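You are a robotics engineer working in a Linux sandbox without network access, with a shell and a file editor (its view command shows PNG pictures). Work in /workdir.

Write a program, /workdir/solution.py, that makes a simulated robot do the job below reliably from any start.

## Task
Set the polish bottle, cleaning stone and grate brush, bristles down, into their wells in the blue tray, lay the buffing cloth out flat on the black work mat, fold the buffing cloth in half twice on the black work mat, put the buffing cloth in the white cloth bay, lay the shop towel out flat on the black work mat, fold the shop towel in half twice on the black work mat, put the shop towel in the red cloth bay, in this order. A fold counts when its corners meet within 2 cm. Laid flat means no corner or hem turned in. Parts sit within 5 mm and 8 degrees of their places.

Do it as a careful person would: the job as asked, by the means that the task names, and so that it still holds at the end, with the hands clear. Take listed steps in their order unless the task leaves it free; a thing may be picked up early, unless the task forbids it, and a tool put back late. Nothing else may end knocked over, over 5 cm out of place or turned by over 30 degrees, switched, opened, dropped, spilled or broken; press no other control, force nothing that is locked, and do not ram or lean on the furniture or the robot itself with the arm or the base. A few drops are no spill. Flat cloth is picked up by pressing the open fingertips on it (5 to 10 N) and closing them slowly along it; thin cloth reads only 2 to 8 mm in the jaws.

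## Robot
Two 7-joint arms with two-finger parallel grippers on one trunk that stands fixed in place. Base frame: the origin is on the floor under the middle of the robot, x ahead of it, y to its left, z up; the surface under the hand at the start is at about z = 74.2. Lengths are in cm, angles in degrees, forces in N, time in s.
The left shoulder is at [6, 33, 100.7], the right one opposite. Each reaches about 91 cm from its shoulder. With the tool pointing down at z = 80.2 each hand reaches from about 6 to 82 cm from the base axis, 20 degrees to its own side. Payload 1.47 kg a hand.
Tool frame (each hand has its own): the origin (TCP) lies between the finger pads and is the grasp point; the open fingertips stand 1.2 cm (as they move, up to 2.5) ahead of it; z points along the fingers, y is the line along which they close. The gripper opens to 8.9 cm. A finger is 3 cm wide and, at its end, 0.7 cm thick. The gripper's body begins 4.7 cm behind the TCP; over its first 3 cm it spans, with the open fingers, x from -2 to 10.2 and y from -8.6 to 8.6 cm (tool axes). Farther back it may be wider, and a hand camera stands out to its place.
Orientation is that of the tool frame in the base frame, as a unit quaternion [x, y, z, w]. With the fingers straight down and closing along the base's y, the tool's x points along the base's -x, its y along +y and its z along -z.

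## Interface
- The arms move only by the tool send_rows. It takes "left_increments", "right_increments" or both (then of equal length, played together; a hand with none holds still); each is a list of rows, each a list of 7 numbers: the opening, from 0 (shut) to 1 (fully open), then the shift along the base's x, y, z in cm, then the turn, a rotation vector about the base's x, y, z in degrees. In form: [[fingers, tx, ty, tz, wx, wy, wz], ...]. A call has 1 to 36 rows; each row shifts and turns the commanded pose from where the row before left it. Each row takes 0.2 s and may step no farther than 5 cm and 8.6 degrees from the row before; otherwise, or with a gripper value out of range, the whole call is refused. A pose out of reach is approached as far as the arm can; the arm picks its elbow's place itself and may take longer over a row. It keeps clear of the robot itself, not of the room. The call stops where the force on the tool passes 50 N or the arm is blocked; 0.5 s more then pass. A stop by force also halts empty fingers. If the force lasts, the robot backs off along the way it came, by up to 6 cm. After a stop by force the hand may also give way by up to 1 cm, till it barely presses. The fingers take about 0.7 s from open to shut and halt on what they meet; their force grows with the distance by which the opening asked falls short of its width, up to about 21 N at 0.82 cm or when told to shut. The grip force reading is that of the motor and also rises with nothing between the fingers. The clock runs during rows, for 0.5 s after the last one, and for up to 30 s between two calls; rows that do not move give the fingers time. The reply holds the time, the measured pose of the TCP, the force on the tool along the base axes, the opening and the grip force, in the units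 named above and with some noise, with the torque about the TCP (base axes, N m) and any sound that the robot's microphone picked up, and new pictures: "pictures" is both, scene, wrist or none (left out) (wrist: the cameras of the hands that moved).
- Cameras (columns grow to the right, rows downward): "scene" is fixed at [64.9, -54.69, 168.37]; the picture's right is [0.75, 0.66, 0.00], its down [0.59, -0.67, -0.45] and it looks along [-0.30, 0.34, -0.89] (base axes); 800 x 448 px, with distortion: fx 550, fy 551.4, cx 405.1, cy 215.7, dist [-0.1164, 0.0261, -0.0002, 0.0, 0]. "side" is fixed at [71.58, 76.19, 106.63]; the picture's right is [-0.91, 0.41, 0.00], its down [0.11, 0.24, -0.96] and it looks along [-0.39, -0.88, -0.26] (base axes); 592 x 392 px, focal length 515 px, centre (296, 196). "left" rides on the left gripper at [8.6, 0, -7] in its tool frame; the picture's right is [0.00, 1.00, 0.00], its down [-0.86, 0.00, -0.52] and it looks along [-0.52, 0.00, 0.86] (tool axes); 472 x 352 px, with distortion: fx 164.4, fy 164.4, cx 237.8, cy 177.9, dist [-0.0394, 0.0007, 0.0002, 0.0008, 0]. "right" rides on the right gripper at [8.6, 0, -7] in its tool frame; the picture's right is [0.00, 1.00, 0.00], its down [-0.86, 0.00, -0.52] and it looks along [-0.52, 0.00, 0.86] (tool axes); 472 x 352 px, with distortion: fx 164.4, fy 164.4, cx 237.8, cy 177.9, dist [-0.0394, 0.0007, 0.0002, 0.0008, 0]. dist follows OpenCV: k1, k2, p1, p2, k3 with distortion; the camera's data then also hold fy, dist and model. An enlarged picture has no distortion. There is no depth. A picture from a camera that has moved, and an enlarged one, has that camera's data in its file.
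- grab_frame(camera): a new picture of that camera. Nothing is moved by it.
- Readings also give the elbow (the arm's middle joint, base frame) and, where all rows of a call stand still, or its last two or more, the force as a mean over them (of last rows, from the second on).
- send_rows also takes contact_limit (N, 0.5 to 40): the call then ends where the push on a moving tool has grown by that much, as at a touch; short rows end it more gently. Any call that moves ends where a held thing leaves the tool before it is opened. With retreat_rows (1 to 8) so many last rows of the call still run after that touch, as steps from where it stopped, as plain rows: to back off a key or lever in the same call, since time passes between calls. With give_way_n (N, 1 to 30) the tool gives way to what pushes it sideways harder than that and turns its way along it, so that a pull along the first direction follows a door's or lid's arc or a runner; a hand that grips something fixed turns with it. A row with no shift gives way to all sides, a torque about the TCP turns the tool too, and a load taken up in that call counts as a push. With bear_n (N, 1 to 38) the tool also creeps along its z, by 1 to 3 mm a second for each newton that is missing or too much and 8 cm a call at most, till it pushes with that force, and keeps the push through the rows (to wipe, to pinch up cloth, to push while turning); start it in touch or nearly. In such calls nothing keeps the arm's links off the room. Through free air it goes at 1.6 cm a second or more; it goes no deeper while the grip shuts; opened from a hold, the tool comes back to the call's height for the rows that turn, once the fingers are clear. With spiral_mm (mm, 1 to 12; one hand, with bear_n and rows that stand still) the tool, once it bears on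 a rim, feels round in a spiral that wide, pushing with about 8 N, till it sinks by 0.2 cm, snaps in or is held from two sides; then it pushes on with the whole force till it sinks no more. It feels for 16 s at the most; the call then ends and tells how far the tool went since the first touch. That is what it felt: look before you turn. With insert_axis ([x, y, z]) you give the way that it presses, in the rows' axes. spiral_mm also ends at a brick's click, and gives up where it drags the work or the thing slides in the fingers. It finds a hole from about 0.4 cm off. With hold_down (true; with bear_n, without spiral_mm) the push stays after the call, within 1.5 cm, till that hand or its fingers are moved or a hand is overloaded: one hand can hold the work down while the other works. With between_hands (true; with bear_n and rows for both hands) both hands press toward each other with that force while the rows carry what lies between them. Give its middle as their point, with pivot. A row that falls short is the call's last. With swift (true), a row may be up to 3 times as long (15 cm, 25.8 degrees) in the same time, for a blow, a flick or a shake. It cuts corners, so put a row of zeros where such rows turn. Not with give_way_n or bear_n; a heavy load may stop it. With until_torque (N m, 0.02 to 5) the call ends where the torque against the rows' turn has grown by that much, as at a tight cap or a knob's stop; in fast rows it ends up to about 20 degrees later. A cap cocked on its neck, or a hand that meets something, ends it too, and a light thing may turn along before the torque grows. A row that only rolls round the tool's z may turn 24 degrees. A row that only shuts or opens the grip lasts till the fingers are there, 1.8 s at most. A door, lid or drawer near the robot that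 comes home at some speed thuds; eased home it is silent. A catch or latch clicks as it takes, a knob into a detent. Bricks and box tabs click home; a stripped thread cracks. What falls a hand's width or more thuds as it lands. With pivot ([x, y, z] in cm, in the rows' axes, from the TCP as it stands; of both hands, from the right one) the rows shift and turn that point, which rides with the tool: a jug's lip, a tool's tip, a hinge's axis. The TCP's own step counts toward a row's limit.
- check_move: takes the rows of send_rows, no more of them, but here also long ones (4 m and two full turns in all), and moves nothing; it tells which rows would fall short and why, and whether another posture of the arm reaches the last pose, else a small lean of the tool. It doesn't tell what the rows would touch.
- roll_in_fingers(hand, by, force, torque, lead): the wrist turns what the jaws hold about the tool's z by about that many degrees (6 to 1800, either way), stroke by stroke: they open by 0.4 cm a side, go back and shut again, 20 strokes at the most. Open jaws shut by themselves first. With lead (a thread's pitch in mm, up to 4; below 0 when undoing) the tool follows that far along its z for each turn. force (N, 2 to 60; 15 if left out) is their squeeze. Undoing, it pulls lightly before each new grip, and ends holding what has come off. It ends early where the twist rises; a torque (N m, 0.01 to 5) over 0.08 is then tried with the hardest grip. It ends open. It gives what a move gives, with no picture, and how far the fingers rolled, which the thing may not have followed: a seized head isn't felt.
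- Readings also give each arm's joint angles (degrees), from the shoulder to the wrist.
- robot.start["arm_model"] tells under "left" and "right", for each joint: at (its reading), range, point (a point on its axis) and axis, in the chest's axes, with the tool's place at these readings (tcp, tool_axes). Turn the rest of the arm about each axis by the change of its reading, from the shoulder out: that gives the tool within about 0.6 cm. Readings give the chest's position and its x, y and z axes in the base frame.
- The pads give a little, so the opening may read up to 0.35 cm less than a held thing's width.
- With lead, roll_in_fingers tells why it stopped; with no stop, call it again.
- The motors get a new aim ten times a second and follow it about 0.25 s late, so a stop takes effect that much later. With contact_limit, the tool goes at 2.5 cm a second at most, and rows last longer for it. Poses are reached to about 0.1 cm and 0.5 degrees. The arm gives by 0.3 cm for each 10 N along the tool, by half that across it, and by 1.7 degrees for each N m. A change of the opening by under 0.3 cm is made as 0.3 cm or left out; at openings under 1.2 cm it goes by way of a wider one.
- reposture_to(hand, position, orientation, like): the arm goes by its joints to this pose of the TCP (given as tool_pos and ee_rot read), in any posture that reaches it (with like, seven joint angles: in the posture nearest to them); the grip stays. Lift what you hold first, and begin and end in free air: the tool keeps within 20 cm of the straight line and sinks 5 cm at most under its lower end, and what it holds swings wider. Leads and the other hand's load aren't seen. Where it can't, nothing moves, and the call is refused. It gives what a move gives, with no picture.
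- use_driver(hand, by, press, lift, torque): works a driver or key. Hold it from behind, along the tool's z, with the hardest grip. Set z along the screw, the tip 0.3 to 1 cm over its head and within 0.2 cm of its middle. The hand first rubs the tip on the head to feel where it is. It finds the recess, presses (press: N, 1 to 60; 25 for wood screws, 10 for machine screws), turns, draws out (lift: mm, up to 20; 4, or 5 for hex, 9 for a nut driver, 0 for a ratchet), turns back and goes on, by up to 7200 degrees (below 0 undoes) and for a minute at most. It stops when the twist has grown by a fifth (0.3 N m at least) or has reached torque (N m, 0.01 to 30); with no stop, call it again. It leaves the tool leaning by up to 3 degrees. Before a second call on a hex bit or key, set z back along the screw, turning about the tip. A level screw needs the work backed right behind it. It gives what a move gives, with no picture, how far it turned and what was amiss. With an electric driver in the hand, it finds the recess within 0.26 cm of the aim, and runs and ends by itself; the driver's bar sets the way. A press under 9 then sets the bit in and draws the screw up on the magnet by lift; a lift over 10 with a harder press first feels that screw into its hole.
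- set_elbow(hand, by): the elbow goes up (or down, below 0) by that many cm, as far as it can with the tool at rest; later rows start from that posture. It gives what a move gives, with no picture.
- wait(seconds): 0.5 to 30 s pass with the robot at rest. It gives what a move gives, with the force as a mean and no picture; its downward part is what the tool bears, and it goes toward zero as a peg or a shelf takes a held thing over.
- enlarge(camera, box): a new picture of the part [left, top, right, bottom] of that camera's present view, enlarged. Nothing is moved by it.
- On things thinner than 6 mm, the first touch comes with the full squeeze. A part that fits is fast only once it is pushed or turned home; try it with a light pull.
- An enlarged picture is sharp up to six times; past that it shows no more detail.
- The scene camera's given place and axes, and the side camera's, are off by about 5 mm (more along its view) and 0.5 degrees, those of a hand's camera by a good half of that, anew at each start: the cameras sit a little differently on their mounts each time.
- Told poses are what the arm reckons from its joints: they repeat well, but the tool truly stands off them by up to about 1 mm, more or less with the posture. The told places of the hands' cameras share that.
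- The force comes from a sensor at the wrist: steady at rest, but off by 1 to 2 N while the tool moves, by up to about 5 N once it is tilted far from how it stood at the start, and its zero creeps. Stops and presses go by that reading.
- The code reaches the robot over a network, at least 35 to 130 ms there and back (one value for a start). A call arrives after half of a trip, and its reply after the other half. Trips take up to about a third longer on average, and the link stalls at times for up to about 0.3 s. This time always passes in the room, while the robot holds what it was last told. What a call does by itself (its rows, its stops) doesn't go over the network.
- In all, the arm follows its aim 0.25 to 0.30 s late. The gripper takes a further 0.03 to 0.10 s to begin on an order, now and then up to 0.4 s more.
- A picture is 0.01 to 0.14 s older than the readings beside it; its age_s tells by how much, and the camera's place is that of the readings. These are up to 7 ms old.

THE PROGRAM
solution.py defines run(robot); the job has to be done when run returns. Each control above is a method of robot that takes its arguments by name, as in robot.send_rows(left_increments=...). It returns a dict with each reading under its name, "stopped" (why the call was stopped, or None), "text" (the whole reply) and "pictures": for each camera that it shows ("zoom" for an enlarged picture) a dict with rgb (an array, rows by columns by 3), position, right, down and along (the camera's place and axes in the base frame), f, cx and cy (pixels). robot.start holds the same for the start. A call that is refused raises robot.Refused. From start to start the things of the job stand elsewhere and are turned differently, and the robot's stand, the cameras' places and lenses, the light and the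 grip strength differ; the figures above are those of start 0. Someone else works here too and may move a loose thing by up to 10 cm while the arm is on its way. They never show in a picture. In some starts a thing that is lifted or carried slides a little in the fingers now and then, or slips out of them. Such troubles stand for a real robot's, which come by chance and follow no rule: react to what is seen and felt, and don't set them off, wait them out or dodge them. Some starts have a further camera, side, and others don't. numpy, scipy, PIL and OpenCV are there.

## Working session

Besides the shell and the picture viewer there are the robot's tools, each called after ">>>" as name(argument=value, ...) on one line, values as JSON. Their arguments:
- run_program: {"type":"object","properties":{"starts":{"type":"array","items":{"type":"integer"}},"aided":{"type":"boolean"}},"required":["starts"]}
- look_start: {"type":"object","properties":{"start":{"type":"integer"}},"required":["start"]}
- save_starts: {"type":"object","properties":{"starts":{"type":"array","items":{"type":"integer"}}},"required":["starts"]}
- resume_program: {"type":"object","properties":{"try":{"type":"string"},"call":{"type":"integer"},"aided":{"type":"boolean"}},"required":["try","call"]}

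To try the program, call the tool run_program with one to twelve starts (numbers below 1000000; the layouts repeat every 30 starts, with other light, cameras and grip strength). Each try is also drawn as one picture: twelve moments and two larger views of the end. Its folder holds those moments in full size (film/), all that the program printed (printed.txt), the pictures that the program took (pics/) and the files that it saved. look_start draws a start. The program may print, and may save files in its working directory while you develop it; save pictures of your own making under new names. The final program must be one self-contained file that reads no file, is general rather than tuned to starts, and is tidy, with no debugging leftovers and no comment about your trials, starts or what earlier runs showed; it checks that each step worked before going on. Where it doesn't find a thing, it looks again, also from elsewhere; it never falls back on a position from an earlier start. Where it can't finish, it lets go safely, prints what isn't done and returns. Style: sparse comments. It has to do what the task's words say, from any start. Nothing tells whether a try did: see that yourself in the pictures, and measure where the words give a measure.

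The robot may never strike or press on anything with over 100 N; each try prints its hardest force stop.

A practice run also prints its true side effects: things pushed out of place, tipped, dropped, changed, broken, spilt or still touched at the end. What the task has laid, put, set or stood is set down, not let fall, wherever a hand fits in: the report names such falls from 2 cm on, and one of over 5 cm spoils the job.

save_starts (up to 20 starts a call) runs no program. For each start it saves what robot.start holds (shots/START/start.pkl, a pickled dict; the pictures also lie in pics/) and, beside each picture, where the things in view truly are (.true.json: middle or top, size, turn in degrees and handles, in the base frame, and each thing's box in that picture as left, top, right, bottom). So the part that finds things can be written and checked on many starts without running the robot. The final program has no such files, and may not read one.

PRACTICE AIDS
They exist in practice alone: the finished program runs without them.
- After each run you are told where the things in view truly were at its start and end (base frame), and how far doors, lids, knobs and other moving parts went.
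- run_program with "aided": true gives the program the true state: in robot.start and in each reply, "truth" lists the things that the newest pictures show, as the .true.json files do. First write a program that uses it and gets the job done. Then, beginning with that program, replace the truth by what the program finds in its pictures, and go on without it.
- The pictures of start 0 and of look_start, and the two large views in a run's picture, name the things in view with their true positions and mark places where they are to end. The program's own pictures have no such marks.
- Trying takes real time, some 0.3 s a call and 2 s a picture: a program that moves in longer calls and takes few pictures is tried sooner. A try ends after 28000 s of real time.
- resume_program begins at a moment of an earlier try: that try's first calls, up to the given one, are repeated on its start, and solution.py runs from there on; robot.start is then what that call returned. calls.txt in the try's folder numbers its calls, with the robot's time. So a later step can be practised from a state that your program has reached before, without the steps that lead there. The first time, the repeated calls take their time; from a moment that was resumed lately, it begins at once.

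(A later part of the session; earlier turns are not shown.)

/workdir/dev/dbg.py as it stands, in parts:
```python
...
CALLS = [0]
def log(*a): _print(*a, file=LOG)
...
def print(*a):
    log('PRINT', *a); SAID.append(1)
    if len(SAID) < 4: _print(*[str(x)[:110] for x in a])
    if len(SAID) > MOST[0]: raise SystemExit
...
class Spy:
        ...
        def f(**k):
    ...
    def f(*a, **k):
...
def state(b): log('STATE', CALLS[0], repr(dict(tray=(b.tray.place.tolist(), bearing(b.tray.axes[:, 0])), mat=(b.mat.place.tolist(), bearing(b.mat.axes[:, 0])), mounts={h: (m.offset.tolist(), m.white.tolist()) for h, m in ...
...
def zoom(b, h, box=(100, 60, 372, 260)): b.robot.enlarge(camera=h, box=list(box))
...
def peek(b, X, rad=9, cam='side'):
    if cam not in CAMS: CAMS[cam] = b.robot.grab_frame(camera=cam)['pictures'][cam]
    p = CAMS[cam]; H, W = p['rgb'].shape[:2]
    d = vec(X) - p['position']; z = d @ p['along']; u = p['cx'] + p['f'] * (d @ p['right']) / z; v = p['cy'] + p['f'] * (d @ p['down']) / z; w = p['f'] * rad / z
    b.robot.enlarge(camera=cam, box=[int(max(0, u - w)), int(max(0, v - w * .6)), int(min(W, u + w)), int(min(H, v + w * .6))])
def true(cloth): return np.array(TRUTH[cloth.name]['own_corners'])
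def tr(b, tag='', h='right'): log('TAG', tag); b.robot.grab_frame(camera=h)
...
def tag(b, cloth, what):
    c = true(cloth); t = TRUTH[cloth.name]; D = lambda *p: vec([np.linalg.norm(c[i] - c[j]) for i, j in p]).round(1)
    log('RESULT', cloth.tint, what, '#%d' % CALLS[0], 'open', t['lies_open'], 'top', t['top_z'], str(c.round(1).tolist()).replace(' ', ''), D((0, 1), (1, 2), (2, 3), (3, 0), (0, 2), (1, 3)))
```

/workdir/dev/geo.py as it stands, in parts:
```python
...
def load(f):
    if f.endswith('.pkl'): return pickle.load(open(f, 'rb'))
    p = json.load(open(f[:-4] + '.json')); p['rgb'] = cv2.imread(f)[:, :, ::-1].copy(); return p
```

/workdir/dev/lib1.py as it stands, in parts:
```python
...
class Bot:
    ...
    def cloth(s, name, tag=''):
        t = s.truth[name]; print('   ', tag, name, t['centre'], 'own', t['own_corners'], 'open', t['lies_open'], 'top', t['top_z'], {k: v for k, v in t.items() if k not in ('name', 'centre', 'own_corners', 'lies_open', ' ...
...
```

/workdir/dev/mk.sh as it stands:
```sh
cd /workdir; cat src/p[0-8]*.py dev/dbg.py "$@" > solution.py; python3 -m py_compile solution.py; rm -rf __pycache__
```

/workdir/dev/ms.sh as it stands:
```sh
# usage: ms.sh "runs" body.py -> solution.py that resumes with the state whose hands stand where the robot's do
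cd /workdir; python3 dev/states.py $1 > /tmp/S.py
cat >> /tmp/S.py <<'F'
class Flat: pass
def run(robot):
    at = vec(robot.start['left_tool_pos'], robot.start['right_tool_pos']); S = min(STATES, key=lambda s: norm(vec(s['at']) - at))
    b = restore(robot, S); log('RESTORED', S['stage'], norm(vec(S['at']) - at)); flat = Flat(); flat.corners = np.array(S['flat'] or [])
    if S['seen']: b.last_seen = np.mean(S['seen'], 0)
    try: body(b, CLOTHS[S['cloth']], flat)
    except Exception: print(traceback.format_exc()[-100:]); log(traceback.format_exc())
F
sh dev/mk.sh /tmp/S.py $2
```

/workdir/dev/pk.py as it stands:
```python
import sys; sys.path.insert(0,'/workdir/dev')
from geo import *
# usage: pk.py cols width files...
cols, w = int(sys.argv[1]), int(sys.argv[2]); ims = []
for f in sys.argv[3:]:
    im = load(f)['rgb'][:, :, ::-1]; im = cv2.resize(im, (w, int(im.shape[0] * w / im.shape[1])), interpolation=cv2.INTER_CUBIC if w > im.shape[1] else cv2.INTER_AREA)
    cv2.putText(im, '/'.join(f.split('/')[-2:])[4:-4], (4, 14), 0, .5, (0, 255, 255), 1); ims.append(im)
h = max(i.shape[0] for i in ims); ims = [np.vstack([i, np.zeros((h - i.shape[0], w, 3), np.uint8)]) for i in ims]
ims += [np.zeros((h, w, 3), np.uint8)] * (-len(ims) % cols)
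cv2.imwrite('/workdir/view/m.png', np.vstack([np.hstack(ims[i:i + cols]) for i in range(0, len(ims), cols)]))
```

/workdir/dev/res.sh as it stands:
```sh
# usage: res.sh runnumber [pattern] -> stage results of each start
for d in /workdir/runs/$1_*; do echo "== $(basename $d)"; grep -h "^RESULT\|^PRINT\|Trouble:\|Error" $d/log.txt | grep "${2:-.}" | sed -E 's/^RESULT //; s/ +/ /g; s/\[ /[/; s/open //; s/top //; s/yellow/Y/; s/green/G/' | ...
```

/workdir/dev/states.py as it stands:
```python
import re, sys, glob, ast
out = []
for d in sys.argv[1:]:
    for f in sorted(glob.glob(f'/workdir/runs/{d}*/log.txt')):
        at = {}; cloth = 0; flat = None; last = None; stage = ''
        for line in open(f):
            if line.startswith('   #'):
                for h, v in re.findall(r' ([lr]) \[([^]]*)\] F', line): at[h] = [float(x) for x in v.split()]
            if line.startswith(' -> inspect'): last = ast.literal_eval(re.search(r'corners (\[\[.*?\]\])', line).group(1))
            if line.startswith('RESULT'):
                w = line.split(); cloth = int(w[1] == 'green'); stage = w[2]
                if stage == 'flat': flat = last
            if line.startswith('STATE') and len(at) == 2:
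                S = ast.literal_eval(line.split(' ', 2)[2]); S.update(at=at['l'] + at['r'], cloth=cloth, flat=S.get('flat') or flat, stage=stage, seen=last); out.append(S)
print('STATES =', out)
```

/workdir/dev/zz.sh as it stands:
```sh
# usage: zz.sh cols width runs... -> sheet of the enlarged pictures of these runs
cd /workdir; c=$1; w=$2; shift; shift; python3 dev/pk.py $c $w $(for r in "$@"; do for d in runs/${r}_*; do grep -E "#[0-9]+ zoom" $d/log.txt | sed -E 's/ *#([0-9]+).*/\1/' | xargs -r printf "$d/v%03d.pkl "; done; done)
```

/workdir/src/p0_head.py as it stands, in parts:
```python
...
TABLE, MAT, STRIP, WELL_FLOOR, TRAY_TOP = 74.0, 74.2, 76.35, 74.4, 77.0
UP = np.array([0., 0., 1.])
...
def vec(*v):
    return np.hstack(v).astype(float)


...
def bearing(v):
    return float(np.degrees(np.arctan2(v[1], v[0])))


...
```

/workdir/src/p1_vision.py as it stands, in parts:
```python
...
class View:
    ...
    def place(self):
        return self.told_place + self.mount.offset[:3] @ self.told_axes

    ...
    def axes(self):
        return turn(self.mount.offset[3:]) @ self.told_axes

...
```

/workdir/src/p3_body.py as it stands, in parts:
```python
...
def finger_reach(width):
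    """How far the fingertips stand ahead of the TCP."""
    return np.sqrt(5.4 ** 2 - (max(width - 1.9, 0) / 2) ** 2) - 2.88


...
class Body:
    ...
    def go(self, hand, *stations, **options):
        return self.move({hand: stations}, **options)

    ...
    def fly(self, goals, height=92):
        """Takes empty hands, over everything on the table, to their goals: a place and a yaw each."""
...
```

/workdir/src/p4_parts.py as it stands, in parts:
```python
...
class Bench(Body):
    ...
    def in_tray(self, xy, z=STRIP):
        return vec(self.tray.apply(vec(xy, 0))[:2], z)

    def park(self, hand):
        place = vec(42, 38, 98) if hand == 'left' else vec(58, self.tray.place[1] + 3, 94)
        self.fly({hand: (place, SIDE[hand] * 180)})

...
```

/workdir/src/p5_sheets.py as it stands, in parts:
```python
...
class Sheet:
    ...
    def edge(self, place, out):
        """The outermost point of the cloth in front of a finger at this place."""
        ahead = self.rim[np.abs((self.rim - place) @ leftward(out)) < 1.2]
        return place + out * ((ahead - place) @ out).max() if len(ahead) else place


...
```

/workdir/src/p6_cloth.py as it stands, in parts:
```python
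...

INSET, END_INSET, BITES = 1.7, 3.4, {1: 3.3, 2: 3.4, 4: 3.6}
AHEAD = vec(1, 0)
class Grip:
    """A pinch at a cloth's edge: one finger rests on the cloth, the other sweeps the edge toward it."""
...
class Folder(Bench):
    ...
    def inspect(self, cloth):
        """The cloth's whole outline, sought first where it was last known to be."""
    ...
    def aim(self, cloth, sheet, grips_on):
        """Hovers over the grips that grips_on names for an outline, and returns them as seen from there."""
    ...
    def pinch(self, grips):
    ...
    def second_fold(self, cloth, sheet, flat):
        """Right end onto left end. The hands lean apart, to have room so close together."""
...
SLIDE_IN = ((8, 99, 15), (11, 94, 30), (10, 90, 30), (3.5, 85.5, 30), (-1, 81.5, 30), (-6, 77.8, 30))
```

View /workdir/start0/pics/000_scene.png

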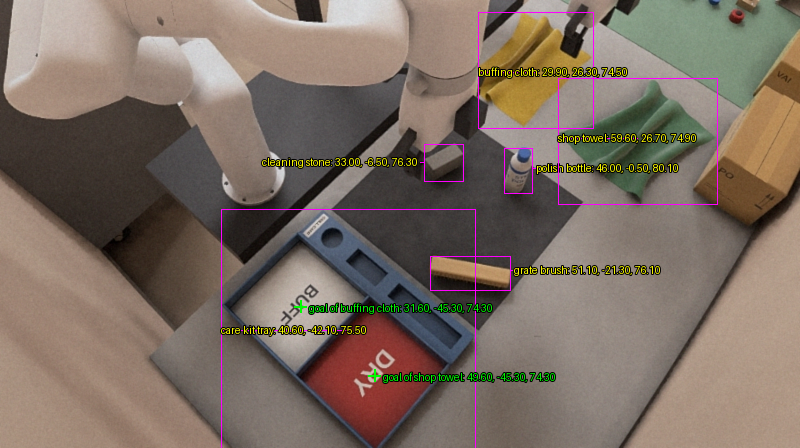

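```bash
cd /workdir; for f in dev/e1[0-9].py dev/e2[0-9].py; do echo "--- $f $(wc -l < $f)"; head -c 420 $f | cut -c1-200; echo; done | head -150
```

```text
--- dev/e10.py 18
def run(robot):
    b = Bot(robot); h = 'left'; N = 'buffing cloth'
    def S(t): r = b.last; print('  ', t, 't', r['time_s'], 'z', b.pos(h)[2], 'F', r[h + '_ft_force'], 'op', r[h + '_opening'], 'gf', r[h + '_gripper_force'], r['stopped'] and r['stopped'][:60])
    def row(gs, **kw): return b.rows(left_increments=[[g / 8.9, 0, 0, 0, 0, 0, 0] for g in gs], **kw)
    def touch(p, w):
        b.go(h, D(z=80), D(p=[*p, 8

--- dev/e11.py 10
def run(robot):
    b = Bot(robot); N = 'buffing cloth'; b.snap('left')
    c = np.array(b.truth[N]['own_corners'])[:, :2]; Y = (180, -180)
    b.path({h: [D(z=92)] for h in H}); both(b, [(40, 92)], 13, -10, Y)
    plough(b, {'left': (c[0] + [1.2, -2.0], (0, 1), 180), 'right': (c[1] + [1.2, 2.6], (0, -1), -180)}, w=3.4, zoom=True, high=88)
    P0 = {h: b.pos(h) for h in H}
    b.path({h: [D(d=[4, 0, 10])] for h in H}

--- dev/e12.py 11
def run(robot):
    b = Bot(robot); N = 'buffing cloth'; b.snap('left')
    c = np.array(b.truth[N]['own_corners'])[:, :2]; Y = (180, -180); SS = list(zip(H, (1, -1)))
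    b.path({h: [D(z=92)] for h in H}); both(b, [(40, 92)], 13, -10, Y)
    plough(b, {'left': (c[0] + [1.2, -4.6], (0, 1), 180), 'right': (c[1] + [1.2, 4.6], (0, -1), -180)}, w=3.5, high=88, thick=0, share=.5, mid=1.3, n=6, z=74.3)
    P0 = {h: b.pos(h

--- dev/e13.py 12
def run(robot):
    b = Bot(robot); N = 'buffing cloth'; Y = (180, -180); mx, my = 45.6, -11.1
    b.path({h: [D(z=96)] for h in H}); both(b, [(42, 96)], 13, 22, Y); b.snap('left'); b.cloth(N)
    c = np.array(b.truth[N]['own_corners'])[:, :2]; u = (c[3] - c[2]) / np.linalg.norm(c[3] - c[2]); o = np.array([u[1], -u[0]]); a = np.degrees(np.arctan2(-u[0], u[1]))
    pinch(b, {'left': (c[3] - 4.6 * u - 1.2 * o, u, 180 +

--- dev/e14.py 17
def run(robot):
    b = Bot(robot); N = 'buffing cloth'; Y = (270, -270); mx, my = 45.6, -11.1
    both(b, [(48, 92)], 13, my, Y); b.snap('left'); b.cloth(N)
    c = np.array(b.truth[N]['own_corners'])[:, :2]; L = (c[0] + c[3]) / 2; R = (c[1] + c[2]) / 2; w = 4.6
    pinch(b, {'left': (L + [-w / 2, -1.6], (1, 0), 270), 'right': (R + [-w / 2, 1.6], (1, 0), -270)}, share=.5, w=w, n=9)
    if min(b.last[h + '_opening'] 

--- dev/e15.py 3
def run(robot):
    b = Bot(robot); N = 'buffing cloth'; mx, my = 45.6, -11.1
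    lay_flat(b, N, mx, my)

--- dev/e16.py 10
def run(robot):
    b = Bot(robot); N = 'buffing cloth'; w = 4.2; mid = .7
    b.grip = {h: w / 8.9 for h in H}; Z = [150, 90, 322, 220]
    b.zoom('left', Z); b.cloth(N)
    b.path({h: [D(n=3)] for h in H}, bear_n=6); b.zoom('left', Z); b.cloth(N)
    for k in range(4):
        g = w - (k + 1) * (w - mid) / 4
        b.path({h: [D(g=g / 8.9, d=[0, -s * (w - mid) / 8, 0], n=2)] for h, s in SS}, bear_n=6); b.zoom('lef

--- dev/e17.py 6
def run(robot):
    b = Bot(robot); N = 'buffing cloth'; h = 'right'; Z = [150, 90, 322, 220]
    b.go('left', D(p=[45, 25, 95], yaw=180))
    b.go(h, D(z=92), D(p=[41, -9.5, 88], yaw=0, g=.6), D(z=80)); b.zoom(h, [100, 20, 372, 220], 'z1'); b.cloth(N)
    b.go(h, D(z=88), D(p=[40, -9.5, 88], yaw=-90), D(z=80)); b.zoom(h, [100, 20, 372, 220], 'z2')
    b.go(h, D(z=92), D(p=[44, -9.5, 92])); b.snap(h, 'z3')

--- dev/e18.py 9
def run(robot):
    b = Bot(robot); N = 'buffing cloth'; my = -9.9; h = 'right'
    press_drag(b, {h: ([36.9, my], (1.2, 0), 0)}, force=2.5, z=74.4)
    b.go(h, D(p=[38.2, my, 80], g=.6))
    b.path({'left': [D(p=[54, -5, 90], yaw=180, lean=(-12, 0))], 'right': [D(p=[35, my, 86], lean=(12, 0))]})
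    pinch2(b, {'left': ([47.9, my, 74.4], (1, 0), 14, 180), 'right': ([35.1, my, 74.3], (-1, 0), 14, 0)})
    b.zoom('righ

--- dev/e19.py 18
def rows_to(b, h, p, yaw, lean, g=0.):
    R0 = b.R(h); n = 1; y0 = b.yaw(h); l0 = b.lean(h); p0 = b.pos(h); out = []; n = 6
    for k in range(1, n + 1):
        t = k / n; R1 = ori(y0 + t * (yaw - y0), l0 + t * (np.array(lean) - l0))
        out.append([g, *map(float, (np.array(p) - p0) / n), *map(float, Rot.from_matrix(R1 @ R0.T).as_rotvec(degrees=True))]); R0 = R1
    return out
def run(robot):
    b = Bot(robot)

--- dev/e20.py 6
def run(robot):
    b = Bot(robot); N = 'buffing cloth'; mx, my = 45.6, -11.1; b.snap('right')
    if not fold1(b, N, mx, my, 49): return
    c = np.array(b.truth[N]['own_corners'])[:, :2]; M = c.mean(0); h = 'right'; print(M)
    b.path({'left': [D(p=[54, 10, 92], yaw=180)], 'right': [D(p=[M[0] + 3, M[1], 92], yaw=0, g=.6)]})
    b.go(h, D(z=80)); b.zoom(h, [100, 20, 372, 220], 'z1')

--- dev/e21.py 14
def run(robot):
    b = Bot(robot); N = 'buffing cloth'; mx, my = 45.6, -11.1
    b.show = lambda *a: None
    def C(): b.zoom('scene', [0, 0, 800, 448]); return np.array(b.truth[N]['own_corners'])[:, :2]
    c = C()
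    for k, (w, f) in enumerate(((4, 9.5), (3.4, 9.5), (4.6, 6), (4.6, 9.5), (4, 9.5))):
        L = (c[0] + c[3]) / 2; R = (c[1] + c[2]) / 2
        pinch(b, {'left': (L + [-w / 2, -1.6], (1, 0), 270), '

--- dev/e22.py 16
def run(robot):
    b = Bot(robot); N = 'buffing cloth'; b.snap('right'); b.cloth(N)
    c = np.array(b.truth[N]['own_corners'])[:, :2]; yl = (c[0, 1] + c[3, 1]) / 2; yr = (c[1, 1] + c[2, 1]) / 2
    b.path({'left': [D(p=[53, -16, 85], yaw=180, lean=(0, 0))], 'right': [D(p=[35, -18, 85], yaw=0, lean=(0, 0))]}); b.show('turned')
    plough2(b, {'right': ([36.3, yr + 3.3], (0, -1), (-1, 0), 0, 0)}, w=4.6, drop=.165)
  

--- dev/e23.py 7
def run(robot):
    b = Bot(robot); N = 'buffing cloth'; b.snap('right'); b.cloth(N)
    c = np.array(b.truth[N]['own_corners'])[:, :2]; yl = (c[0, 1] + c[3, 1]) / 2; yr = (c[1, 1] + c[2, 1]) / 2
    b.path({'left': [D(p=[45, 25, 95]), D(p=[36, 8, 88], yaw=0)], 'right': [D(p=[36, -15, 90]), D(p=[36, -22, 88], yaw=0)]})
    plough2(b, {'left': ([36.6, yl - 3.3], (0, 1), (-1, 0), 0, 0), 'right': ([36.6, yr + 3.5], (0, 

--- dev/e24.py 14
def run(robot):
    b = Bot(robot); N = 'buffing cloth'; h = 'right'; yc = -9.7; xg = 41.0; m = 3.6
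    press_drag(b, {h: ([36.2, 1.6], (0, .8), 0)}, force=3, z=74.6)
    b.go(h, D(p=[38, -2, 84])); b.zoom(h, ZB); b.cloth(N)
    b.go(h, D(p=[xg, -9, 84], yaw=0)); b.snap(h); b.cloth(N)
    plough2(b, {h: ([xg, yc + m], (0, -1), (1, 0), 0, 0)}, w=m + 1.2, drop=.25, most=4.5)
    b.zoom(h, ZB); b.cloth(N)
    if b.last[

--- dev/e25.py 19
def run(robot):
    b = Bot(robot); N = 'buffing cloth'; yl, yr = 3.95, -23.75
    S = {'left': -8, 'right': 15}; X = {'left': 47.9, 'right': 35.55}; ym = (yl + yr) / 2; tl = 12
    b.path({h: [D(p=[X[h], y, z], lean=(S[h], -l)) for y, z, l in ((yr + 7, 83.5, 0), (ym - 2, 86.5, 0), (ym + 4, 85, 5), (yl - 6, 80.5, tl))] for h in H}, step=2); b.show('over'); b.cloth(N)
    b.path({h: [D(p=[X[h], yl - 3.1 + 2.5 * np.sin

--- dev/e26.py 7
def run(robot):
    b = Bot(robot); N = 'shop towel'; h = 'left'
    b.path({'right': [D(p=[36, -30, 100])]})
    b.go(h, D(p=[55, 23, 96], yaw=180)); b.snap(h, 't0'); b.zoom(h, [120, 40, 352, 240], 't1'); b.cloth(N)
    b.go(h, D(p=[48, 36, 80], yaw=180, g=1)); b.snap(h, 't2')
    b.go(h, D(p=[48, 10, 80], yaw=180)); b.snap(h, 't3')
    b.go(h, D(z=90), D(p=[56, 23, 90], yaw=0)); b.snap(h, 't4')

--- dev/e27.py 15
def run(robot):
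    b = Bot(robot); N = 'shop towel'; mx, my = 45.6, -11.1; Y = (270, -90)
    both(b, [(48, 92)], 13, 22, Y); b.snap('left'); b.cloth(N)
    c = np.array(b.truth[N]['own_corners'])[:, :2]; u = (c[0] - c[1]) / np.linalg.norm(c[0] - c[1]); o = -np.array([u[1], -u[0]]); a = np.degrees(np.arctan2(-u[0], u[1]))
    plough2(b, {'left': (c[0] - 1.7 * u - 4.0 * o, o, (1, 0), 0, 270 + a)}, z=74.0, w=5.6, drop

--- dev/e28.py 9
def run(robot):
```

```bash
cd /workdir; python3 - <<'E'
import pickle
p=pickle.load(open('runs/078_start0/'+sorted(f for f in __import__('os').listdir('runs/078_start0') if f.endswith('pkl'))[-1],'rb'))
for t in p['truth']:
    if 'own_corners' in t: print(t)
E
python3 -c "import mujoco" ; cat runs/078_start0/printed.txt | tail -20
```

```text
{'name': 'buffing cloth', 'centre': [32.2, -45.7, 75.1], 'corners': [[26.2, -38.9, 74.5], [24.7, -52.8, 74.5], [38.0, -53.0, 74.5], [38.5, -39.7, 76.6]], 'top_z': 77.5, 'own_corners': [[24.7, -52.8, 74.5], [26.5, -51.4, 75.6], [25.3, -49.3, 74.8], [24.5, -50.1, 75.0]], 'lies_open': 0.25}
{'name': 'shop towel', 'centre': [59.6, 26.7, 74.9], 'corners': [[53.7, 40.7, 75.2], [45.8, 15.9, 74.2], [67.5, 12.9, 74.1], [72.2, 38.2, 74.1]], 'top_z': 77.6, 'own_corners': [[54.1, 40.9, 74.1], [45.8, 15.9, 74.2], [67.5, 12.9, 74.1], [72.2, 38.2, 74.1]], 'lies_open': 0.61}
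```

```bash
cd /workdir; cat dev/e14.py dev/e21.py | cut -c1-260; for r in runs/0{1,2,3}*; do for e in e14 e15 e16 e17 e18 e19 e20 e21; do l=$(sed -n 3p dev/$e.py); grep -qF -- "$l" $r/solution.py 2>/dev/null && echo "$r $e"; done; done
```

```text
def run(robot):
    b = Bot(robot); N = 'buffing cloth'; Y = (270, -270); mx, my = 45.6, -11.1
    both(b, [(48, 92)], 13, my, Y); b.snap('left'); b.cloth(N)
    c = np.array(b.truth[N]['own_corners'])[:, :2]; L = (c[0] + c[3]) / 2; R = (c[1] + c[2]) / 2; w = 4.6
    pinch(b, {'left': (L + [-w / 2, -1.6], (1, 0), 270), 'right': (R + [-w / 2, 1.6], (1, 0), -270)}, share=.5, w=w, n=9)
    if min(b.last[h + '_opening'] for h in H) < .1: return
    half = np.linalg.norm(b.pos('left') - b.pos('right')) / 2; cy = (b.pos('left') + b.pos('right'))[1] / 2; print(half); x = L[0]
    both(b, [(x, 90.3)], half, cy, Y, step=2); b.show('up')
    for k in range(8):
        half += .15; both(b, [(x, 90.3, D(n=2))], half, cy, Y); F = (b.last['right_ft_force'][1] - b.last['left_ft_force'][1]) / 2; print(half, F)
        if F > .8: break
    b.zoom('left', ZB); b.snap('scene'); b.cloth(N)
    both(b, [(39, 90.3, D(n=6)), (39, 90.3, D(n=3))], half, cy, Y); b.cloth(N)
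    pts = [(39.5, 88.6, 0), (42, 85.6, 10), (47, 80.7, 25), (51, 77.2, 35)]
    b.path({h: [D(p=[q[0], cy + s * half, q[1]], lean=(-q[2], 0)) for q in pts] for h, s in SS}, step=1.5); b.show('laid'); b.zoom('left', ZB); b.cloth(N)
    b.path({h: [D(g=1.6 / 8.9, d=[.6, 0, .3], n=2), D(d=[3, 0, 1.5], n=3)] for h, s in SS}); b.show('open'); b.zoom('left', ZB); b.zoom('right', ZB); b.cloth(N)
    b.path({h: [D(d=[0, 0, 3])] for h in H}); both(b, [(48, 90)], 13, my, Y); b.snap('left'); b.snap('right'); b.cloth(N)
def run(robot):
    b = Bot(robot); N = 'buffing cloth'; mx, my = 45.6, -11.1
    b.show = lambda *a: None
    def C(): b.zoom('scene', [0, 0, 800, 448]); return np.array(b.truth[N]['own_corners'])[:, :2]
    c = C()
    for k, (w, f) in enumerate(((4, 9.5), (3.4, 9.5), (4.6, 6), (4.6, 9.5), (4, 9.5))):
        L = (c[0] + c[3]) / 2; R = (c[1] + c[2]) / 2
        pinch(b, {'left': (L + [-w / 2, -1.6], (1, 0), 270), 'right': (R + [-w / 2, 1.6], (1, 0), -90)}, share=.5, w=w, n=9, force=f, high=79)
        op = [(b.last[h + '_opening'], b.last[h + '_gripper_force']) for h in H]; c1 = C()
        print(w, f, op, 'left', c1[0, 0] - b.pos('left')[0], c1[3, 0] - b.pos('left')[0], 'right', c1[1, 0] - b.pos('right')[0], c1[2, 0] - b.pos('right')[0])
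        b.path({h: [D(g=(w + .3) / 8.9, n=6)] for h in H}, bear_n=4); b.path({h: [D(d=[0, 0, 2], n=2)] for h in H}); c = C(); b.cloth(N)
        if k % 2 == 0: press_drag(b, {'left': (c[3] + [-1.6, -2], (2.5, .2), 270), 'right': (c[2] + [-1.6, 2], (2.5, -.2), -90)})
        else: press_drag(b, {'left': (c[0] + [1.6, -2], (-2.5, .2), 270), 'right': (c[1] + [1.6, 2], (-2.5, -.2), -90)})
        c = C(); b.cloth(N)
runs/010_start8 e19
runs/011_start8 e19
runs/012_start8 e19
runs/013_start8 e19
runs/014_start8 e19
runs/015_start8 e19
runs/016_start8 e19
runs/017_start8 e19
runs/018_start8 e19
runs/019_start8 e14
runs/019_start8 e19
runs/020_start8 e14
runs/020_start8 e19
runs/021_start8 e15
runs/021_start8 e19
runs/022_start8 e19
runs/023_start8 e16
runs/023_start8 e19
runs/024_start8 e17
runs/024_start8 e19
runs/025_start8 e19
runs/026_start8 e19
runs/027_start8 e15
runs/027_start8 e19
runs/028_start8 e19
runs/029_start8 e19
runs/029_start8 e21
runs/030_start8 e19
runs/030_start8 e20
runs/031_start8 e18
runs/031_start8 e19
runs/032_start8 e18
runs/032_start8 e19
runs/033_start8 e19
runs/034_start8 e19
runs/035_start8 e19
runs/036_start8 e19
runs/037_start8 e19
runs/038_start8 e19
runs/039_start8 e19
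```

```bash
cd /workdir; for r in 020 023 024 025 029 030 031 032 033; do echo "== $r"; grep -v "^ *#" runs/${r}_start8/printed.txt | cut -c1-200 | tail -12; done
```

```text
== 020
12.190207105008728 -0.15
12.340207105008728 -0.2
12.490207105008729 -0.15
12.640207105008729 -0.1
12.79020710500873 1.85
     buffing cloth [44.8, -11.0, 82.1] own [[44.2, 3.6, 75.3], [44.0, -24.4, 75.3], [44.4, -24.4, 75.5], [45.1, 2.1, 75.3]] open 0.07 top 89.2 {}
     buffing cloth [39.1, -11.0, 82.1] own [[38.2, 3.7, 75.3], [38.3, -24.3, 75.2], [38.7, -24.3, 75.5], [39.1, 2.1, 75.2]] open 0.07 top 89.1 {}
laid t 111.9 real 82 stop None | l [51.02  2.02 77.16] yaw 270.0 F [0.4, -3.8, 0.2] op 0.21 gf 20.1 | r [ 50.99 -23.56  77.17] yaw -270.1 F [0.2, 2.8, -0.1] op 0.21 gf 21.8
     buffing cloth [44.4, -11.0, 74.9] own [[38.8, 3.6, 74.3], [39.3, -24.3, 74.3], [41.5, -24.7, 74.3], [39.9, 2.1, 74.3]] open 0.45 top 76.4 {}
open t 113.5 real 89 stop None | l [54.64  2.03 78.97] yaw 270.1 F [0.4, -0.7, 0.5] op 1.56 gf 0.2 | r [ 54.54 -23.74  78.89] yaw -270.0 F [-0.2, -0.1, 0.0] op 1.61 gf 0.1
     buffing cloth [44.4, -11.0, 74.7] own [[37.6, 3.5, 74.3], [38.6, -24.3, 74.3], [41.4, -24.7, 74.3], [39.9, 2.1, 74.3]] open 0.49 top 76.2 {}
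     buffing cloth [44.4, -11.0, 74.7] own [[37.6, 3.5, 74.3], [38.6, -24.3, 74.3], [41.4, -24.7, 74.3], [39.9, 2.1, 74.3]] open 0.49 top 76.2 {}
== 023
     buffing cloth [37.0, 22.6, 74.5] own [[26.5, 36.2, 74.1], [28.3, 9.6, 74.1], [46.8, 9.2, 74.0], [46.5, 35.3, 74.1]] open 0.62 top 77.0 {}
     buffing cloth [37.0, 22.6, 74.5] own [[26.5, 36.2, 74.1], [28.3, 9.6, 74.1], [46.9, 9.3, 74.0], [46.7, 35.3, 74.0]] open 0.62 top 77.0 {}
     buffing cloth [37.0, 22.6, 74.5] own [[26.5, 36.2, 74.1], [28.3, 9.6, 74.1], [47.0, 10.2, 74.0], [46.7, 34.5, 74.0]] open 0.61 top 77.0 {}
     buffing cloth [37.1, 22.6, 74.6] own [[26.5, 36.2, 74.1], [28.3, 9.6, 74.1], [47.0, 11.1, 74.0], [46.7, 33.6, 74.0]] open 0.61 top 77.0 {}
     buffing cloth [37.1, 22.6, 74.6] own [[26.5, 36.2, 74.1], [28.3, 9.6, 74.1], [47.0, 12.0, 74.0], [46.7, 32.6, 74.0]] open 0.59 top 77.0 {}
     buffing cloth [37.1, 22.7, 74.6] own [[26.5, 36.2, 74.1], [28.3, 9.6, 74.1], [47.0, 12.8, 74.0], [46.7, 32.4, 74.1]] open 0.58 top 76.9 {}
     buffing cloth [37.1, 22.7, 74.6] own [[26.5, 36.2, 74.1], [28.3, 9.6, 74.1], [47.0, 12.9, 74.0], [46.6, 32.5, 74.1]] open 0.58 top 76.9 {}
     buffing cloth [37.0, 22.7, 75.0] own [[26.5, 36.2, 74.1], [28.3, 9.6, 74.1], [46.8, 13.6, 75.3], [45.9, 30.9, 74.2]] open 0.57 top 78.1 {}
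== 024
     buffing cloth [44.9, -10.0, 74.3] own [[39.5, 5.2, 74.3], [38.2, -22.8, 74.7], [38.2, -24.2, 74.3], [37.6, 2.5, 75.1]] open 0.57 top 75.5 {}
== 025
at t 131.4 real 11 stop None | l [50.59 -9.94 77.09] yaw 180.0 F [0.0, 0.3, 0.2] op 4.55 gf 0.2 | r [38.84 -9.85 76.94] yaw -0.1 F [0.6, -0.1, 0.2] op 4.55 gf 0.5
half t 134.8 real 25 stop None | l [ 50.62 -10.17  77.04] yaw 180.0 F [-0.3, -1.3, 6.6] op 0.52 gf 2.5 | r [38.91 -9.91 77.05] yaw -0.2 F [0.9, -2.9, 6.9] op 0.88 gf 7.4
weak0 0.52 3.1
weak0 0.88 7.6
pinched t 146.2 real 71 stop None | l [ 50.62 -10.19  77.07] yaw 180.0 F [-0.3, 0.2, 0.6] op 0.29 gf 21.7 | r [38.93 -9.92 77.09] yaw -0.2 F [0.9, -0.4, 0.0] op 0.21 gf 21.5
up t 149.0 real 86 stop None | l [50.51 -9.91 90.56] yaw 180.0 F [-0.4, 0.0, -0.5] op 0.21 gf 22.1 | r [38.85 -9.93 90.86] yaw -0.2 F [1.2, -0.3, 0.0] op 0.21 gf 22.0
     buffing cloth [45.3, -10.1, 83.0] own [[40.7, -7.5, 75.6], [39.5, -11.9, 77.7], [39.2, -11.2, 75.9], [38.5, -7.2, 76.6]] open 0.13 top 90.0 {}
laid t 151.2 real 96 stop None | l [ 50.47 -17.04  91.8 ] yaw 180.0 F [-0.2, -0.2, -0.2] op 0.21 gf 21.6 | r [ 38.89 -17.74  91.88] yaw -0.2 F [1.0, -0.2, 0.0] op 0.21 gf 22.1
     buffing cloth [45.4, -17.5, 84.1] own [[41.0, -14.7, 76.7], [39.7, -19.0, 78.6], [39.3, -18.1, 77.0], [38.3, -16.2, 77.3]] open 0.11 top 91.1 {}
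     buffing cloth [44.7, -22.0, 75.3] own [[39.1, -15.5, 75.4], [38.2, -18.2, 74.3], [38.5, -17.2, 74.3], [38.0, -17.1, 75.4]] open 0.24 top 78.5 {}
== 029
     buffing cloth [45.1, -10.3, 74.5] own [[32.5, 4.4, 74.3], [32.6, -23.8, 74.3], [57.2, -24.3, 74.3], [56.8, 3.6, 74.3]] open 0.9 top 75.8 {}
     buffing cloth [46.2, -10.3, 74.3] own [[32.5, 4.4, 74.3], [32.5, -23.8, 74.3], [59.5, -24.3, 74.3], [59.3, 3.6, 74.3]] open 0.98 top 75.4 {}
weak0 0.65 3.1
weak0 0.6 3.3
4.6 9.5 [(0.21, 22.1), (0.21, 21.9)] left -12.760000000000005 11.739999999999995 right -12.660000000000004 12.14
     buffing cloth [46.2, -10.3, 74.5] own [[33.3, 4.4, 74.3], [33.3, -23.8, 74.3], [58.1, -24.4, 74.3], [57.8, 3.6, 74.3]] open 0.9 top 76.3 {}
     buffing cloth [45.3, -10.3, 74.4] own [[31.3, 4.4, 74.3], [31.2, -23.8, 74.3], [58.1, -24.4, 74.3], [57.8, 3.6, 74.3]] open 0.97 top 75.7 {}
weak0 0.47 2.5
weak0 0.68 3.3
4 9.5 [(0.21, 11.7), (0.21, 21.7)] left -11.270000000000003 13.029999999999994 right -11.990000000000002 12.409999999999997
     buffing cloth [45.8, -10.4, 74.5] own [[33.4, 4.4, 74.3], [32.9, -23.7, 74.3], [57.3, -24.6, 74.3], [57.8, 3.3, 74.3]] open 0.89 top 76.1 {}
     buffing cloth [46.7, -10.4, 74.3] own [[33.4, 4.4, 74.3], [32.9, -23.7, 74.3], [59.6, -24.6, 74.3], [60.0, 3.4, 74.3]] open 0.97 top 75.5 {}
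== 030
half t 94.0 real 14 stop None | l [44.45  2.31 76.83] yaw 270.0 F [-0.1, 0.2, 5.1] op 0.57 gf 1.0 | r [ 44.54 -22.3   76.82] yaw -90.3 F [-1.5, 0.3, 7.7] op 0.65 gf 1.3
pinched t 96.0 real 18 stop None | l [44.41  2.33 76.82] yaw 270.0 F [1.8, -0.2, 2.3] op 0.21 gf 21.8 | r [ 44.53 -22.31  76.84] yaw -90.3 F [0.2, 0.0, 0.0] op 0.21 gf 21.7
     buffing cloth [44.7, -10.2, 74.4] own [[31.7, 4.3, 74.3], [32.0, -23.8, 74.3], [56.7, -24.2, 74.3], [56.4, 3.7, 74.3]] open 0.92 top 75.6 {}
taut t 98.5 real 23 stop : the force on the tool changed  | l [44.35  2.64 78.88] yaw 269.8 F [0.0, -0.8, 0.0] op 0.21 gf 21.9 | r [ 44.38 -22.61  78.92] yaw -89.8 F [0.4, 1.3, -0.3] op 0.21 gf 22.1
eased t 99.5 real 25 stop None | l [44.35  2.63 78.88] yaw 269.8 F [0.1, -0.9, -0.1] op 0.21 gf 22.4 | r [ 44.38 -22.61  78.93] yaw -89.8 F [0.3, 1.0, -0.4] op 0.21 gf 22.1
span 24.800165322029606 25.24006735331742
     buffing cloth [29.7, -10.2, 82.0] own [[29.1, 4.4, 75.2], [28.8, -23.7, 75.2], [29.7, -23.9, 75.7], [29.7, 3.5, 75.9]] open 0.1 top 89.1 {}
laid t 107.2 real 47 stop None | l [48.99  2.66 77.15] yaw 269.7 F [1.0, -1.8, 0.0] op 0.21 gf 21.4 | r [ 48.94 -22.6   77.17] yaw -89.8 F [-0.2, 0.8, -0.2] op 0.21 gf 22.0
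     buffing cloth [41.8, -10.2, 74.4] own [[35.1, 4.4, 74.7], [35.1, -23.7, 75.1], [35.3, -23.8, 75.0], [35.3, 3.5, 74.6]] open 0.53 top 75.4 {}
[35.2 -9.9]
== 031
dragged t 119.0 real 5 stop None | r [38.07 -9.94 76.8 ] yaw 0.1 F [-1.4, -0.4, 4.4] op 0.0 gf 16.8
     buffing cloth [41.9, -10.2, 74.4] own [[35.2, 4.2, 74.9], [35.3, -23.5, 75.0], [35.2, -23.8, 74.9], [35.3, 3.5, 74.8]] open 0.52 top 75.5 {}
half t 129.1 real 20 stop None | l [48.08 -9.74 76.99] yaw 180.2 F [-0.5, 3.7, 5.3] op 0.57 gf 1.0 | r [35.91 -9.68 77.11] yaw -0.2 F [0.5, 1.1, 5.8] op 0.73 gf 3.1
pinched t 131.1 real 25 stop None | l [48.   -9.86 76.94] yaw 180.0 F [-0.6, 0.1, 1.2] op 0.0 gf 16.5 | r [35.78 -9.84 77.21] yaw -0.2 F [1.0, 0.9, 1.7] op 0.21 gf 21.3
== 032
weak [(0.6, 2.1), (0.65, 5.7)]
weak [(0.36, 6.9)]
pinched t 147.0 real 80 stop None | l [47.03 -9.91 77.07] yaw 180.0 F [-0.1, -0.6, 2.4] op 0.29 gf 21.6 | r [36.05 -9.71 77.34] yaw -0.2 F [0.8, 0.1, 0.1] op 0.21 gf 21.2
     buffing cloth [42.3, -10.3, 74.5] own [[34.9, 2.2, 74.7], [36.4, -22.1, 74.5], [35.6, -22.4, 75.4], [34.9, 1.3, 74.8]] open 0.46 top 76.4 {}
taut t 149.4 real 89 stop : the force on the tool changed  | l [47.16 -9.89 79.94] yaw 180.0 F [-0.8, 0.0, -0.1] op 0.21 gf 22.1 | r [35.73 -9.88 80.21] yaw -0.2 F [1.8, 0.0, -0.1] op 0.21 gf 21.6
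eased t 150.4 real 91 stop None | l [47.14 -9.9  80.06] yaw 180.0 F [-0.8, 0.0, -0.1] op 0.21 gf 21.7 | r [35.74 -9.89 80.2 ] yaw -0.2 F [1.5, 0.0, 0.0] op 0.21 gf 22.4
span 11.06083631557759 11.400864002346488
up t 152.5 real 99 stop None | l [47.16 -9.91 91.21] yaw 180.0 F [-1.3, -0.2, 0.3] op 0.21 gf 21.8 | r [35.75 -9.89 91.53] yaw -0.2 F [2.0, -0.1, -0.2] op 0.21 gf 21.7
     buffing cloth [42.5, -10.1, 83.1] own [[35.3, -9.1, 76.8], [37.0, -12.4, 77.0], [37.5, -12.7, 74.8], [35.3, -9.6, 77.6]] open 0.1 top 90.6 {}
laid t 158.2 real 119 stop None | l [47.15 -0.08 77.71] yaw 179.5 F [-0.6, -0.3, 1.2] op 0.21 gf 21.8 | r [35.77 -0.06 77.8 ] yaw -0.1 F [1.3, 0.2, -0.4] op 0.21 gf 21.8
     buffing cloth [42.6, -6.6, 75.0] own [[34.9, -12.3, 74.3], [37.2, -13.4, 74.7], [37.4, -15.2, 74.9], [35.9, -12.4, 74.3]] open 0.28 top 77.0 {}
     buffing cloth [42.6, -6.5, 74.9] own [[34.9, -12.3, 74.3], [37.2, -13.5, 74.7], [37.4, -15.2, 74.9], [36.0, -12.4, 74.3]] open 0.3 top 76.7 {}
== 033
     buffing cloth [41.8, -10.2, 74.4] own [[35.1, 4.4, 74.7], [35.1, -23.7, 75.1], [35.3, -23.8, 75.0], [35.3, 3.5, 74.6]] open 0.53 top 75.4 {}
turned t 122.6 real 4 stop None | l [33.   14.95 92.04] yaw -0.3 F [0.1, 0.7, -0.1] op 1.56 gf 0.0 | r [51.04 -8.04 92.04] yaw -179.8 F [0.3, -0.1, -0.3] op 5.33 gf 0.1
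at t 125.0 real 7 stop None | l [37.07  3.17 77.03] yaw 0.2 F [0.0, 0.6, 0.1] op 4.37 gf 0.1 | r [46.89  3.09 77.01] yaw -180.0 F [0.3, -0.1, -0.1] op 4.45 gf 0.0
half t 128.0 real 14 stop None | l [37.08  1.65 77.11] yaw -0.0 F [0.2, 1.9, 3.9] op 0.6 gf 0.4 | r [46.83  1.95 77.03] yaw -180.0 F [-0.3, 4.7, 5.0] op 0.81 gf 1.4
pinched t 130.0 real 18 stop None | l [36.98  1.62 77.23] yaw 0.0 F [0.1, 0.4, 1.0] op 0.16 gf 22.6 | r [46.84  1.68 76.93] yaw -180.0 F [0.5, 1.8, 2.4] op 0.0 gf 17.4
     buffing cloth [41.6, -10.3, 74.4] own [[35.0, 1.2, 74.4], [34.4, -23.2, 74.9], [35.1, -23.8, 74.6], [35.4, 2.0, 74.2]] open 0.49 top 75.9 {}
```

```bash
cd /workdir; sed -i 's/^INSET, END_INSET, BITES = 1.7, 3.4/INSET, END_INSET, BITES = 1.7, 1.7/' src/p6_cloth.py
cat > dev/y1.py <<'E'
def body(b, cloth, flat):
    WATCH[0] = cloth.name; tr(b); tag(b, cloth, 'fold1'); c = true(cloth)
    def prof():
        b.fly({'left': (vec(c[0][0] + 2, c[0][1] + 9, 80), 90 + 180), 'right': (vec(c[1][0] + 2, c[1][1] + 12, 84), -90)}, 84) if 0 else None
        peek(b, c[0] + (2, 0, .5), 5); tr(b)
    prof()
    # long press at the left corner
    x = c[0][0]; yl, yr = c[0][1] - 1.5, c[1][1] + 1.7
    b.fly({'left': (vec(x + 1.5, yl, 84), 270), 'right': (vec(x + 2, yr, 84), -90)}, 86)
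    z0 = MAT + finger_reach(0) + .15
    b.go('left', dict(width=0, rows=4), dict(to=vec(x + 1.3, yl, z0 + 1.6)), dict(to=vec(x + .5, yl, z0 + .1), rows=4))
    b.go('left', dict(rows=4), bear_n=6, hold_down=True)
    b.robot.wait(seconds=20); b.now = b.robot.wait(seconds=1)
    b.go('left', dict(by=UP, rows=2), dict(z=84), may_empty=True); tr(b); tag(b, cloth, 'longpress'); prof()
    # reverse bend at the right corner
    w = 3.0; z0 = MAT + finger_reach(w) + .2; xe = true(cloth)[2][0] - .5; xc = xe + .55 + w / 2
    b.go('right', dict(width=w, rows=4), dict(to=vec(xc + 1, yr, z0 + 1.6)), dict(to=vec(xc, yr, z0 + .1), rows=4))
    b.go('right', dict(rows=3), bear_n=5); tr(b); tag(b, cloth, 'pressed')
    b.go('right', dict(by=vec(.45, 0, 0), width=w - .9, rows=3), dict(rows=2), bear_n=5); tr(b); tag(b, cloth, 'bent'); zoom(b, 'right', (150, 90, 322, 220))
    b.go('right', dict(by=vec(-.45, 0, 0), width=w, rows=3), dict(rows=2), bear_n=5); tr(b); tag(b, cloth, 'unbent')
    b.go('right', dict(by=UP, rows=2), dict(z=80), may_empty=True); tr(b); tag(b, cloth, 'off'); zoom(b, 'right', (130, 40, 342, 200))
E
sh dev/ms.sh 076 dev/y1.py
```

```text
(no output)
```

>>> resume_program(try="076_start0", call=131, aided=true)

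```text
start 0: the program ran to its end; ended at 268 s after 24 calls; force stops 0; side effects: none; picture: runs/079_start0/film.png
truly, at the start (base frame, cm): polish bottle middle [46.0, -0.5, 80.1], turned 168.0 degrees; cleaning stone middle [33.0, -6.5, 76.3], turned -17.0 degrees; grate brush middle [51.1, -21.3, 76.1], turned -60.0 degrees; buffing cloth middle [29.9, 26.3, 74.5], its own corners [[19.6, 39.8, 74.1], [20.8, 13.5, 74.1], [39.4, 12.4, 74.1], [40.0, 38.9, 74.1]], 64% lying open; black work mat top [40.6, -11.1, 74.2], turned -90.0 degrees; white cloth bay top [31.6, -45.3, 74.3], turned -90.0 degrees; shop towel middle [59.6, 26.7, 74.9], its own corners [[54.1, 40.9, 74.1], [45.8, 15.9, 74.2], [67.5, 12.9, 74.1], [72.2, 38.2, 74.1]], 61% lying open; red cloth bay top [49.6, -45.3, 74.3], turned -90.0 degrees; care kit tray middle [40.6, -42.1, 75.5], turned -90.0 degrees
truly, at the end (base frame, cm): polish bottle middle [27.8, -32.5, 80.3], turned 168.0 degrees; cleaning stone middle [36.6, -32.4, 76.5], turned -91.0 degrees; grate brush middle [50.0, -32.6, 76.3], turned -91.0 degrees; buffing cloth middle [37.0, -9.2, 74.5], its own corners [[30.5, 4.8, 74.3], [31.0, -23.1, 74.3], [30.6, -22.7, 75.4], [30.6, 4.9, 75.5]], 50% lying open; black work mat top [40.6, -11.1, 74.2], turned -90.0 degrees; white cloth bay top [31.6, -45.3, 74.3], turned -90.0 degrees; shop towel middle [59.6, 26.7, 74.9], its own corners [[54.1, 40.9, 74.1], [45.8, 15.9, 74.2], [67.5, 12.9, 74.1], [72.2, 38.2, 74.1]], 61% lying open; red cloth bay top [49.6, -45.3, 74.3], turned -90.0 degrees; care kit tray middle [40.6, -42.1, 75.5], turned -90.0 degrees
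```

```bash
cd /workdir; sh dev/res.sh 079; sh dev/zz.sh 2 520 079; grep -E "^ +#(1[4-9]|2[0-3]) " runs/079_start0/log.txt | sed -E 's/ ey .*//' | cut -c1-150
```

```text
== 079_start0
Y fold1 #1 0.5 76.3 [[30.5,4.8,74.3],[31.0,-23.1,74.3],[30.5,-22.7,75.5],[30.6,4.9,75.5]] [27.9 1.4 27.6 1.2 27.5 28. ]
Y longpress #11 0.5 76.3 [[30.5,4.8,74.3],[31.0,-23.1,74.3],[30.5,-22.7,75.5],[30.6,4.9,75.5]] [27.9 1.4 27.6 1.2 27.5 28. ]
Y pressed #16 0.51 76.3 [[30.5,4.8,74.3],[31.0,-23.1,74.2],[29.8,-22.6,74.2],[30.6,4.9,75.5]] [27.9 1.3 27.5 1.2 27.4 28. ]
Y bent #18 0.5 76.3 [[30.5,4.8,74.3],[31.0,-23.1,74.2],[30.8,-22.7,74.3],[30.6,4.9,75.5]] [27.9 0.5 27.6 1.2 27.5 28. ]
Y unbent #21 0.51 76.3 [[30.5,4.8,74.3],[31.0,-23.1,74.2],[30.2,-22.6,74.2],[30.6,4.9,75.5]] [27.9 0.9 27.5 1.2 27.4 28. ]
Y off #23 0.5 76.3 [[30.5,4.8,74.3],[31.0,-23.1,74.3],[30.6,-22.7,75.4],[30.6,4.9,75.5]] [27.9 1.2 27.6 1.2 27.5 28. ]
   #14 t262.2 send  r [ 32.03 -21.45  76.94] F[0.2, 0.1, 0.6] op 3.01 gf 0.1
   #15 t263.4 send {'bear_n': 5} r [ 32.1  -21.43  76.83] F[-1.2, 0.1, 5.2] op 3.01 gf 0.5
   #16 look right
   #17 t265.1 send {'bear_n': 5} r [ 32.47 -21.37  76.86] F[-2.7, -1.2, 7.4] op 2.05 gf 0.0
   #18 look right
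   #19 zoom right
   #20 t266.8 send {'bear_n': 5} r [ 32.19 -21.41  76.83] F[1.0, 0.0, 5.4] op 3.01 gf 1.1
   #21 look right
   #22 t268.1 send  r [ 31.95 -21.45  79.82] F[-0.2, 0.0, 0.4] op 2.94 gf 0.0
   #23 look right
```

View /workdir/view/m.png

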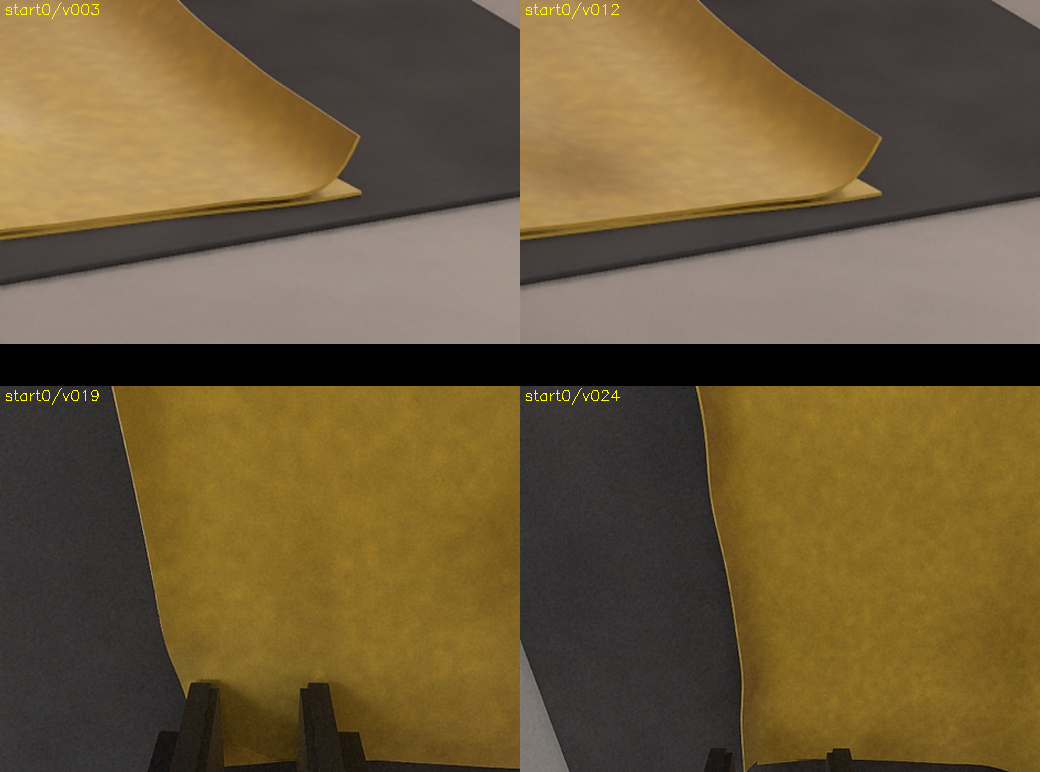

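```bash
cd /workdir; cat > dev/y2.py <<'E'
def rel(b, cloth, what):
    tr(b); c = true(cloth); log('RESULT', cloth.tint, what, '#%d' % CALLS[0], 'hand', b.place('right').round(1), 'c0', c[0].round(1), 'rel', str((c[1:] - c[0]).round(1).tolist()).replace(' ', ''))
def body(b, cloth, flat):
    sheet = b.inspect(cloth); tag(b, cloth, 'fold1')
    b.second_fold(cloth, sheet, flat); sheet = b.inspect(cloth); tag(b, cloth, 'fold2'); state(b)
    self = b; P = vec(sheet.centre, 75.5)
    self.park('left'); peek(b, P, 11)
    out = sheet.outs[0]
    self.pinch(self.aim(cloth, sheet, lambda s: {'right': Grip(s.edge(s.corners[:2].mean(0), out), out, bearing(out) - 90 * np.sign(cloth.bay[0]), 4)}))
    rel(b, cloth, 'pinched'); peek(b, P, 11)
    for back, up in ((1.5, 4.5), (3.5, 4), (4, 2.5), (1, 4)):
        self.go('right', dict(by=vec(-out * back, up), lean=(0, 0)), step=2); rel(b, cloth, 'lift')
    peek(b, b.place('right') - 8 * UP, 14)
    bay, outward = self.in_tray(cloth.bay)[:2], self.tray.axes[:2, 0] * np.sign(cloth.bay[0])
    self.last_seen = bay
    self.go('right', dict(z=103), dict(to=vec(max(bay[0], 40), bay[1] + 4, 103), yaw=bearing(self.tray.axes[:, 0]) - 270), step=3); rel(b, cloth, 'over')
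    for s, z, lean in SLIDE_IN:
        self.go('right', dict(to=vec(bay + outward * s, z), lean=outward * lean), step=1.5); rel(b, cloth, 'slide')
        if z in (90, 85.5): peek(b, vec(bay + outward * 7, 80), 14, 'scene')
    self.go('right', dict(by=vec(-outward * .8, .3), width=2.4, rows=2), dict(by=vec(-outward, 2), rows=3), dict(by=3 * UP), dict(z=92, lean=(0, 0)), may_empty=True)
    b.fly({'right': (vec(b.last_seen, 92), -180)}); zoom(b, 'right', (120, 60, 352, 232)); tag(b, cloth, 'bay')
E
sh dev/ms.sh 076 dev/y2.py
```

```text
(no output)
```

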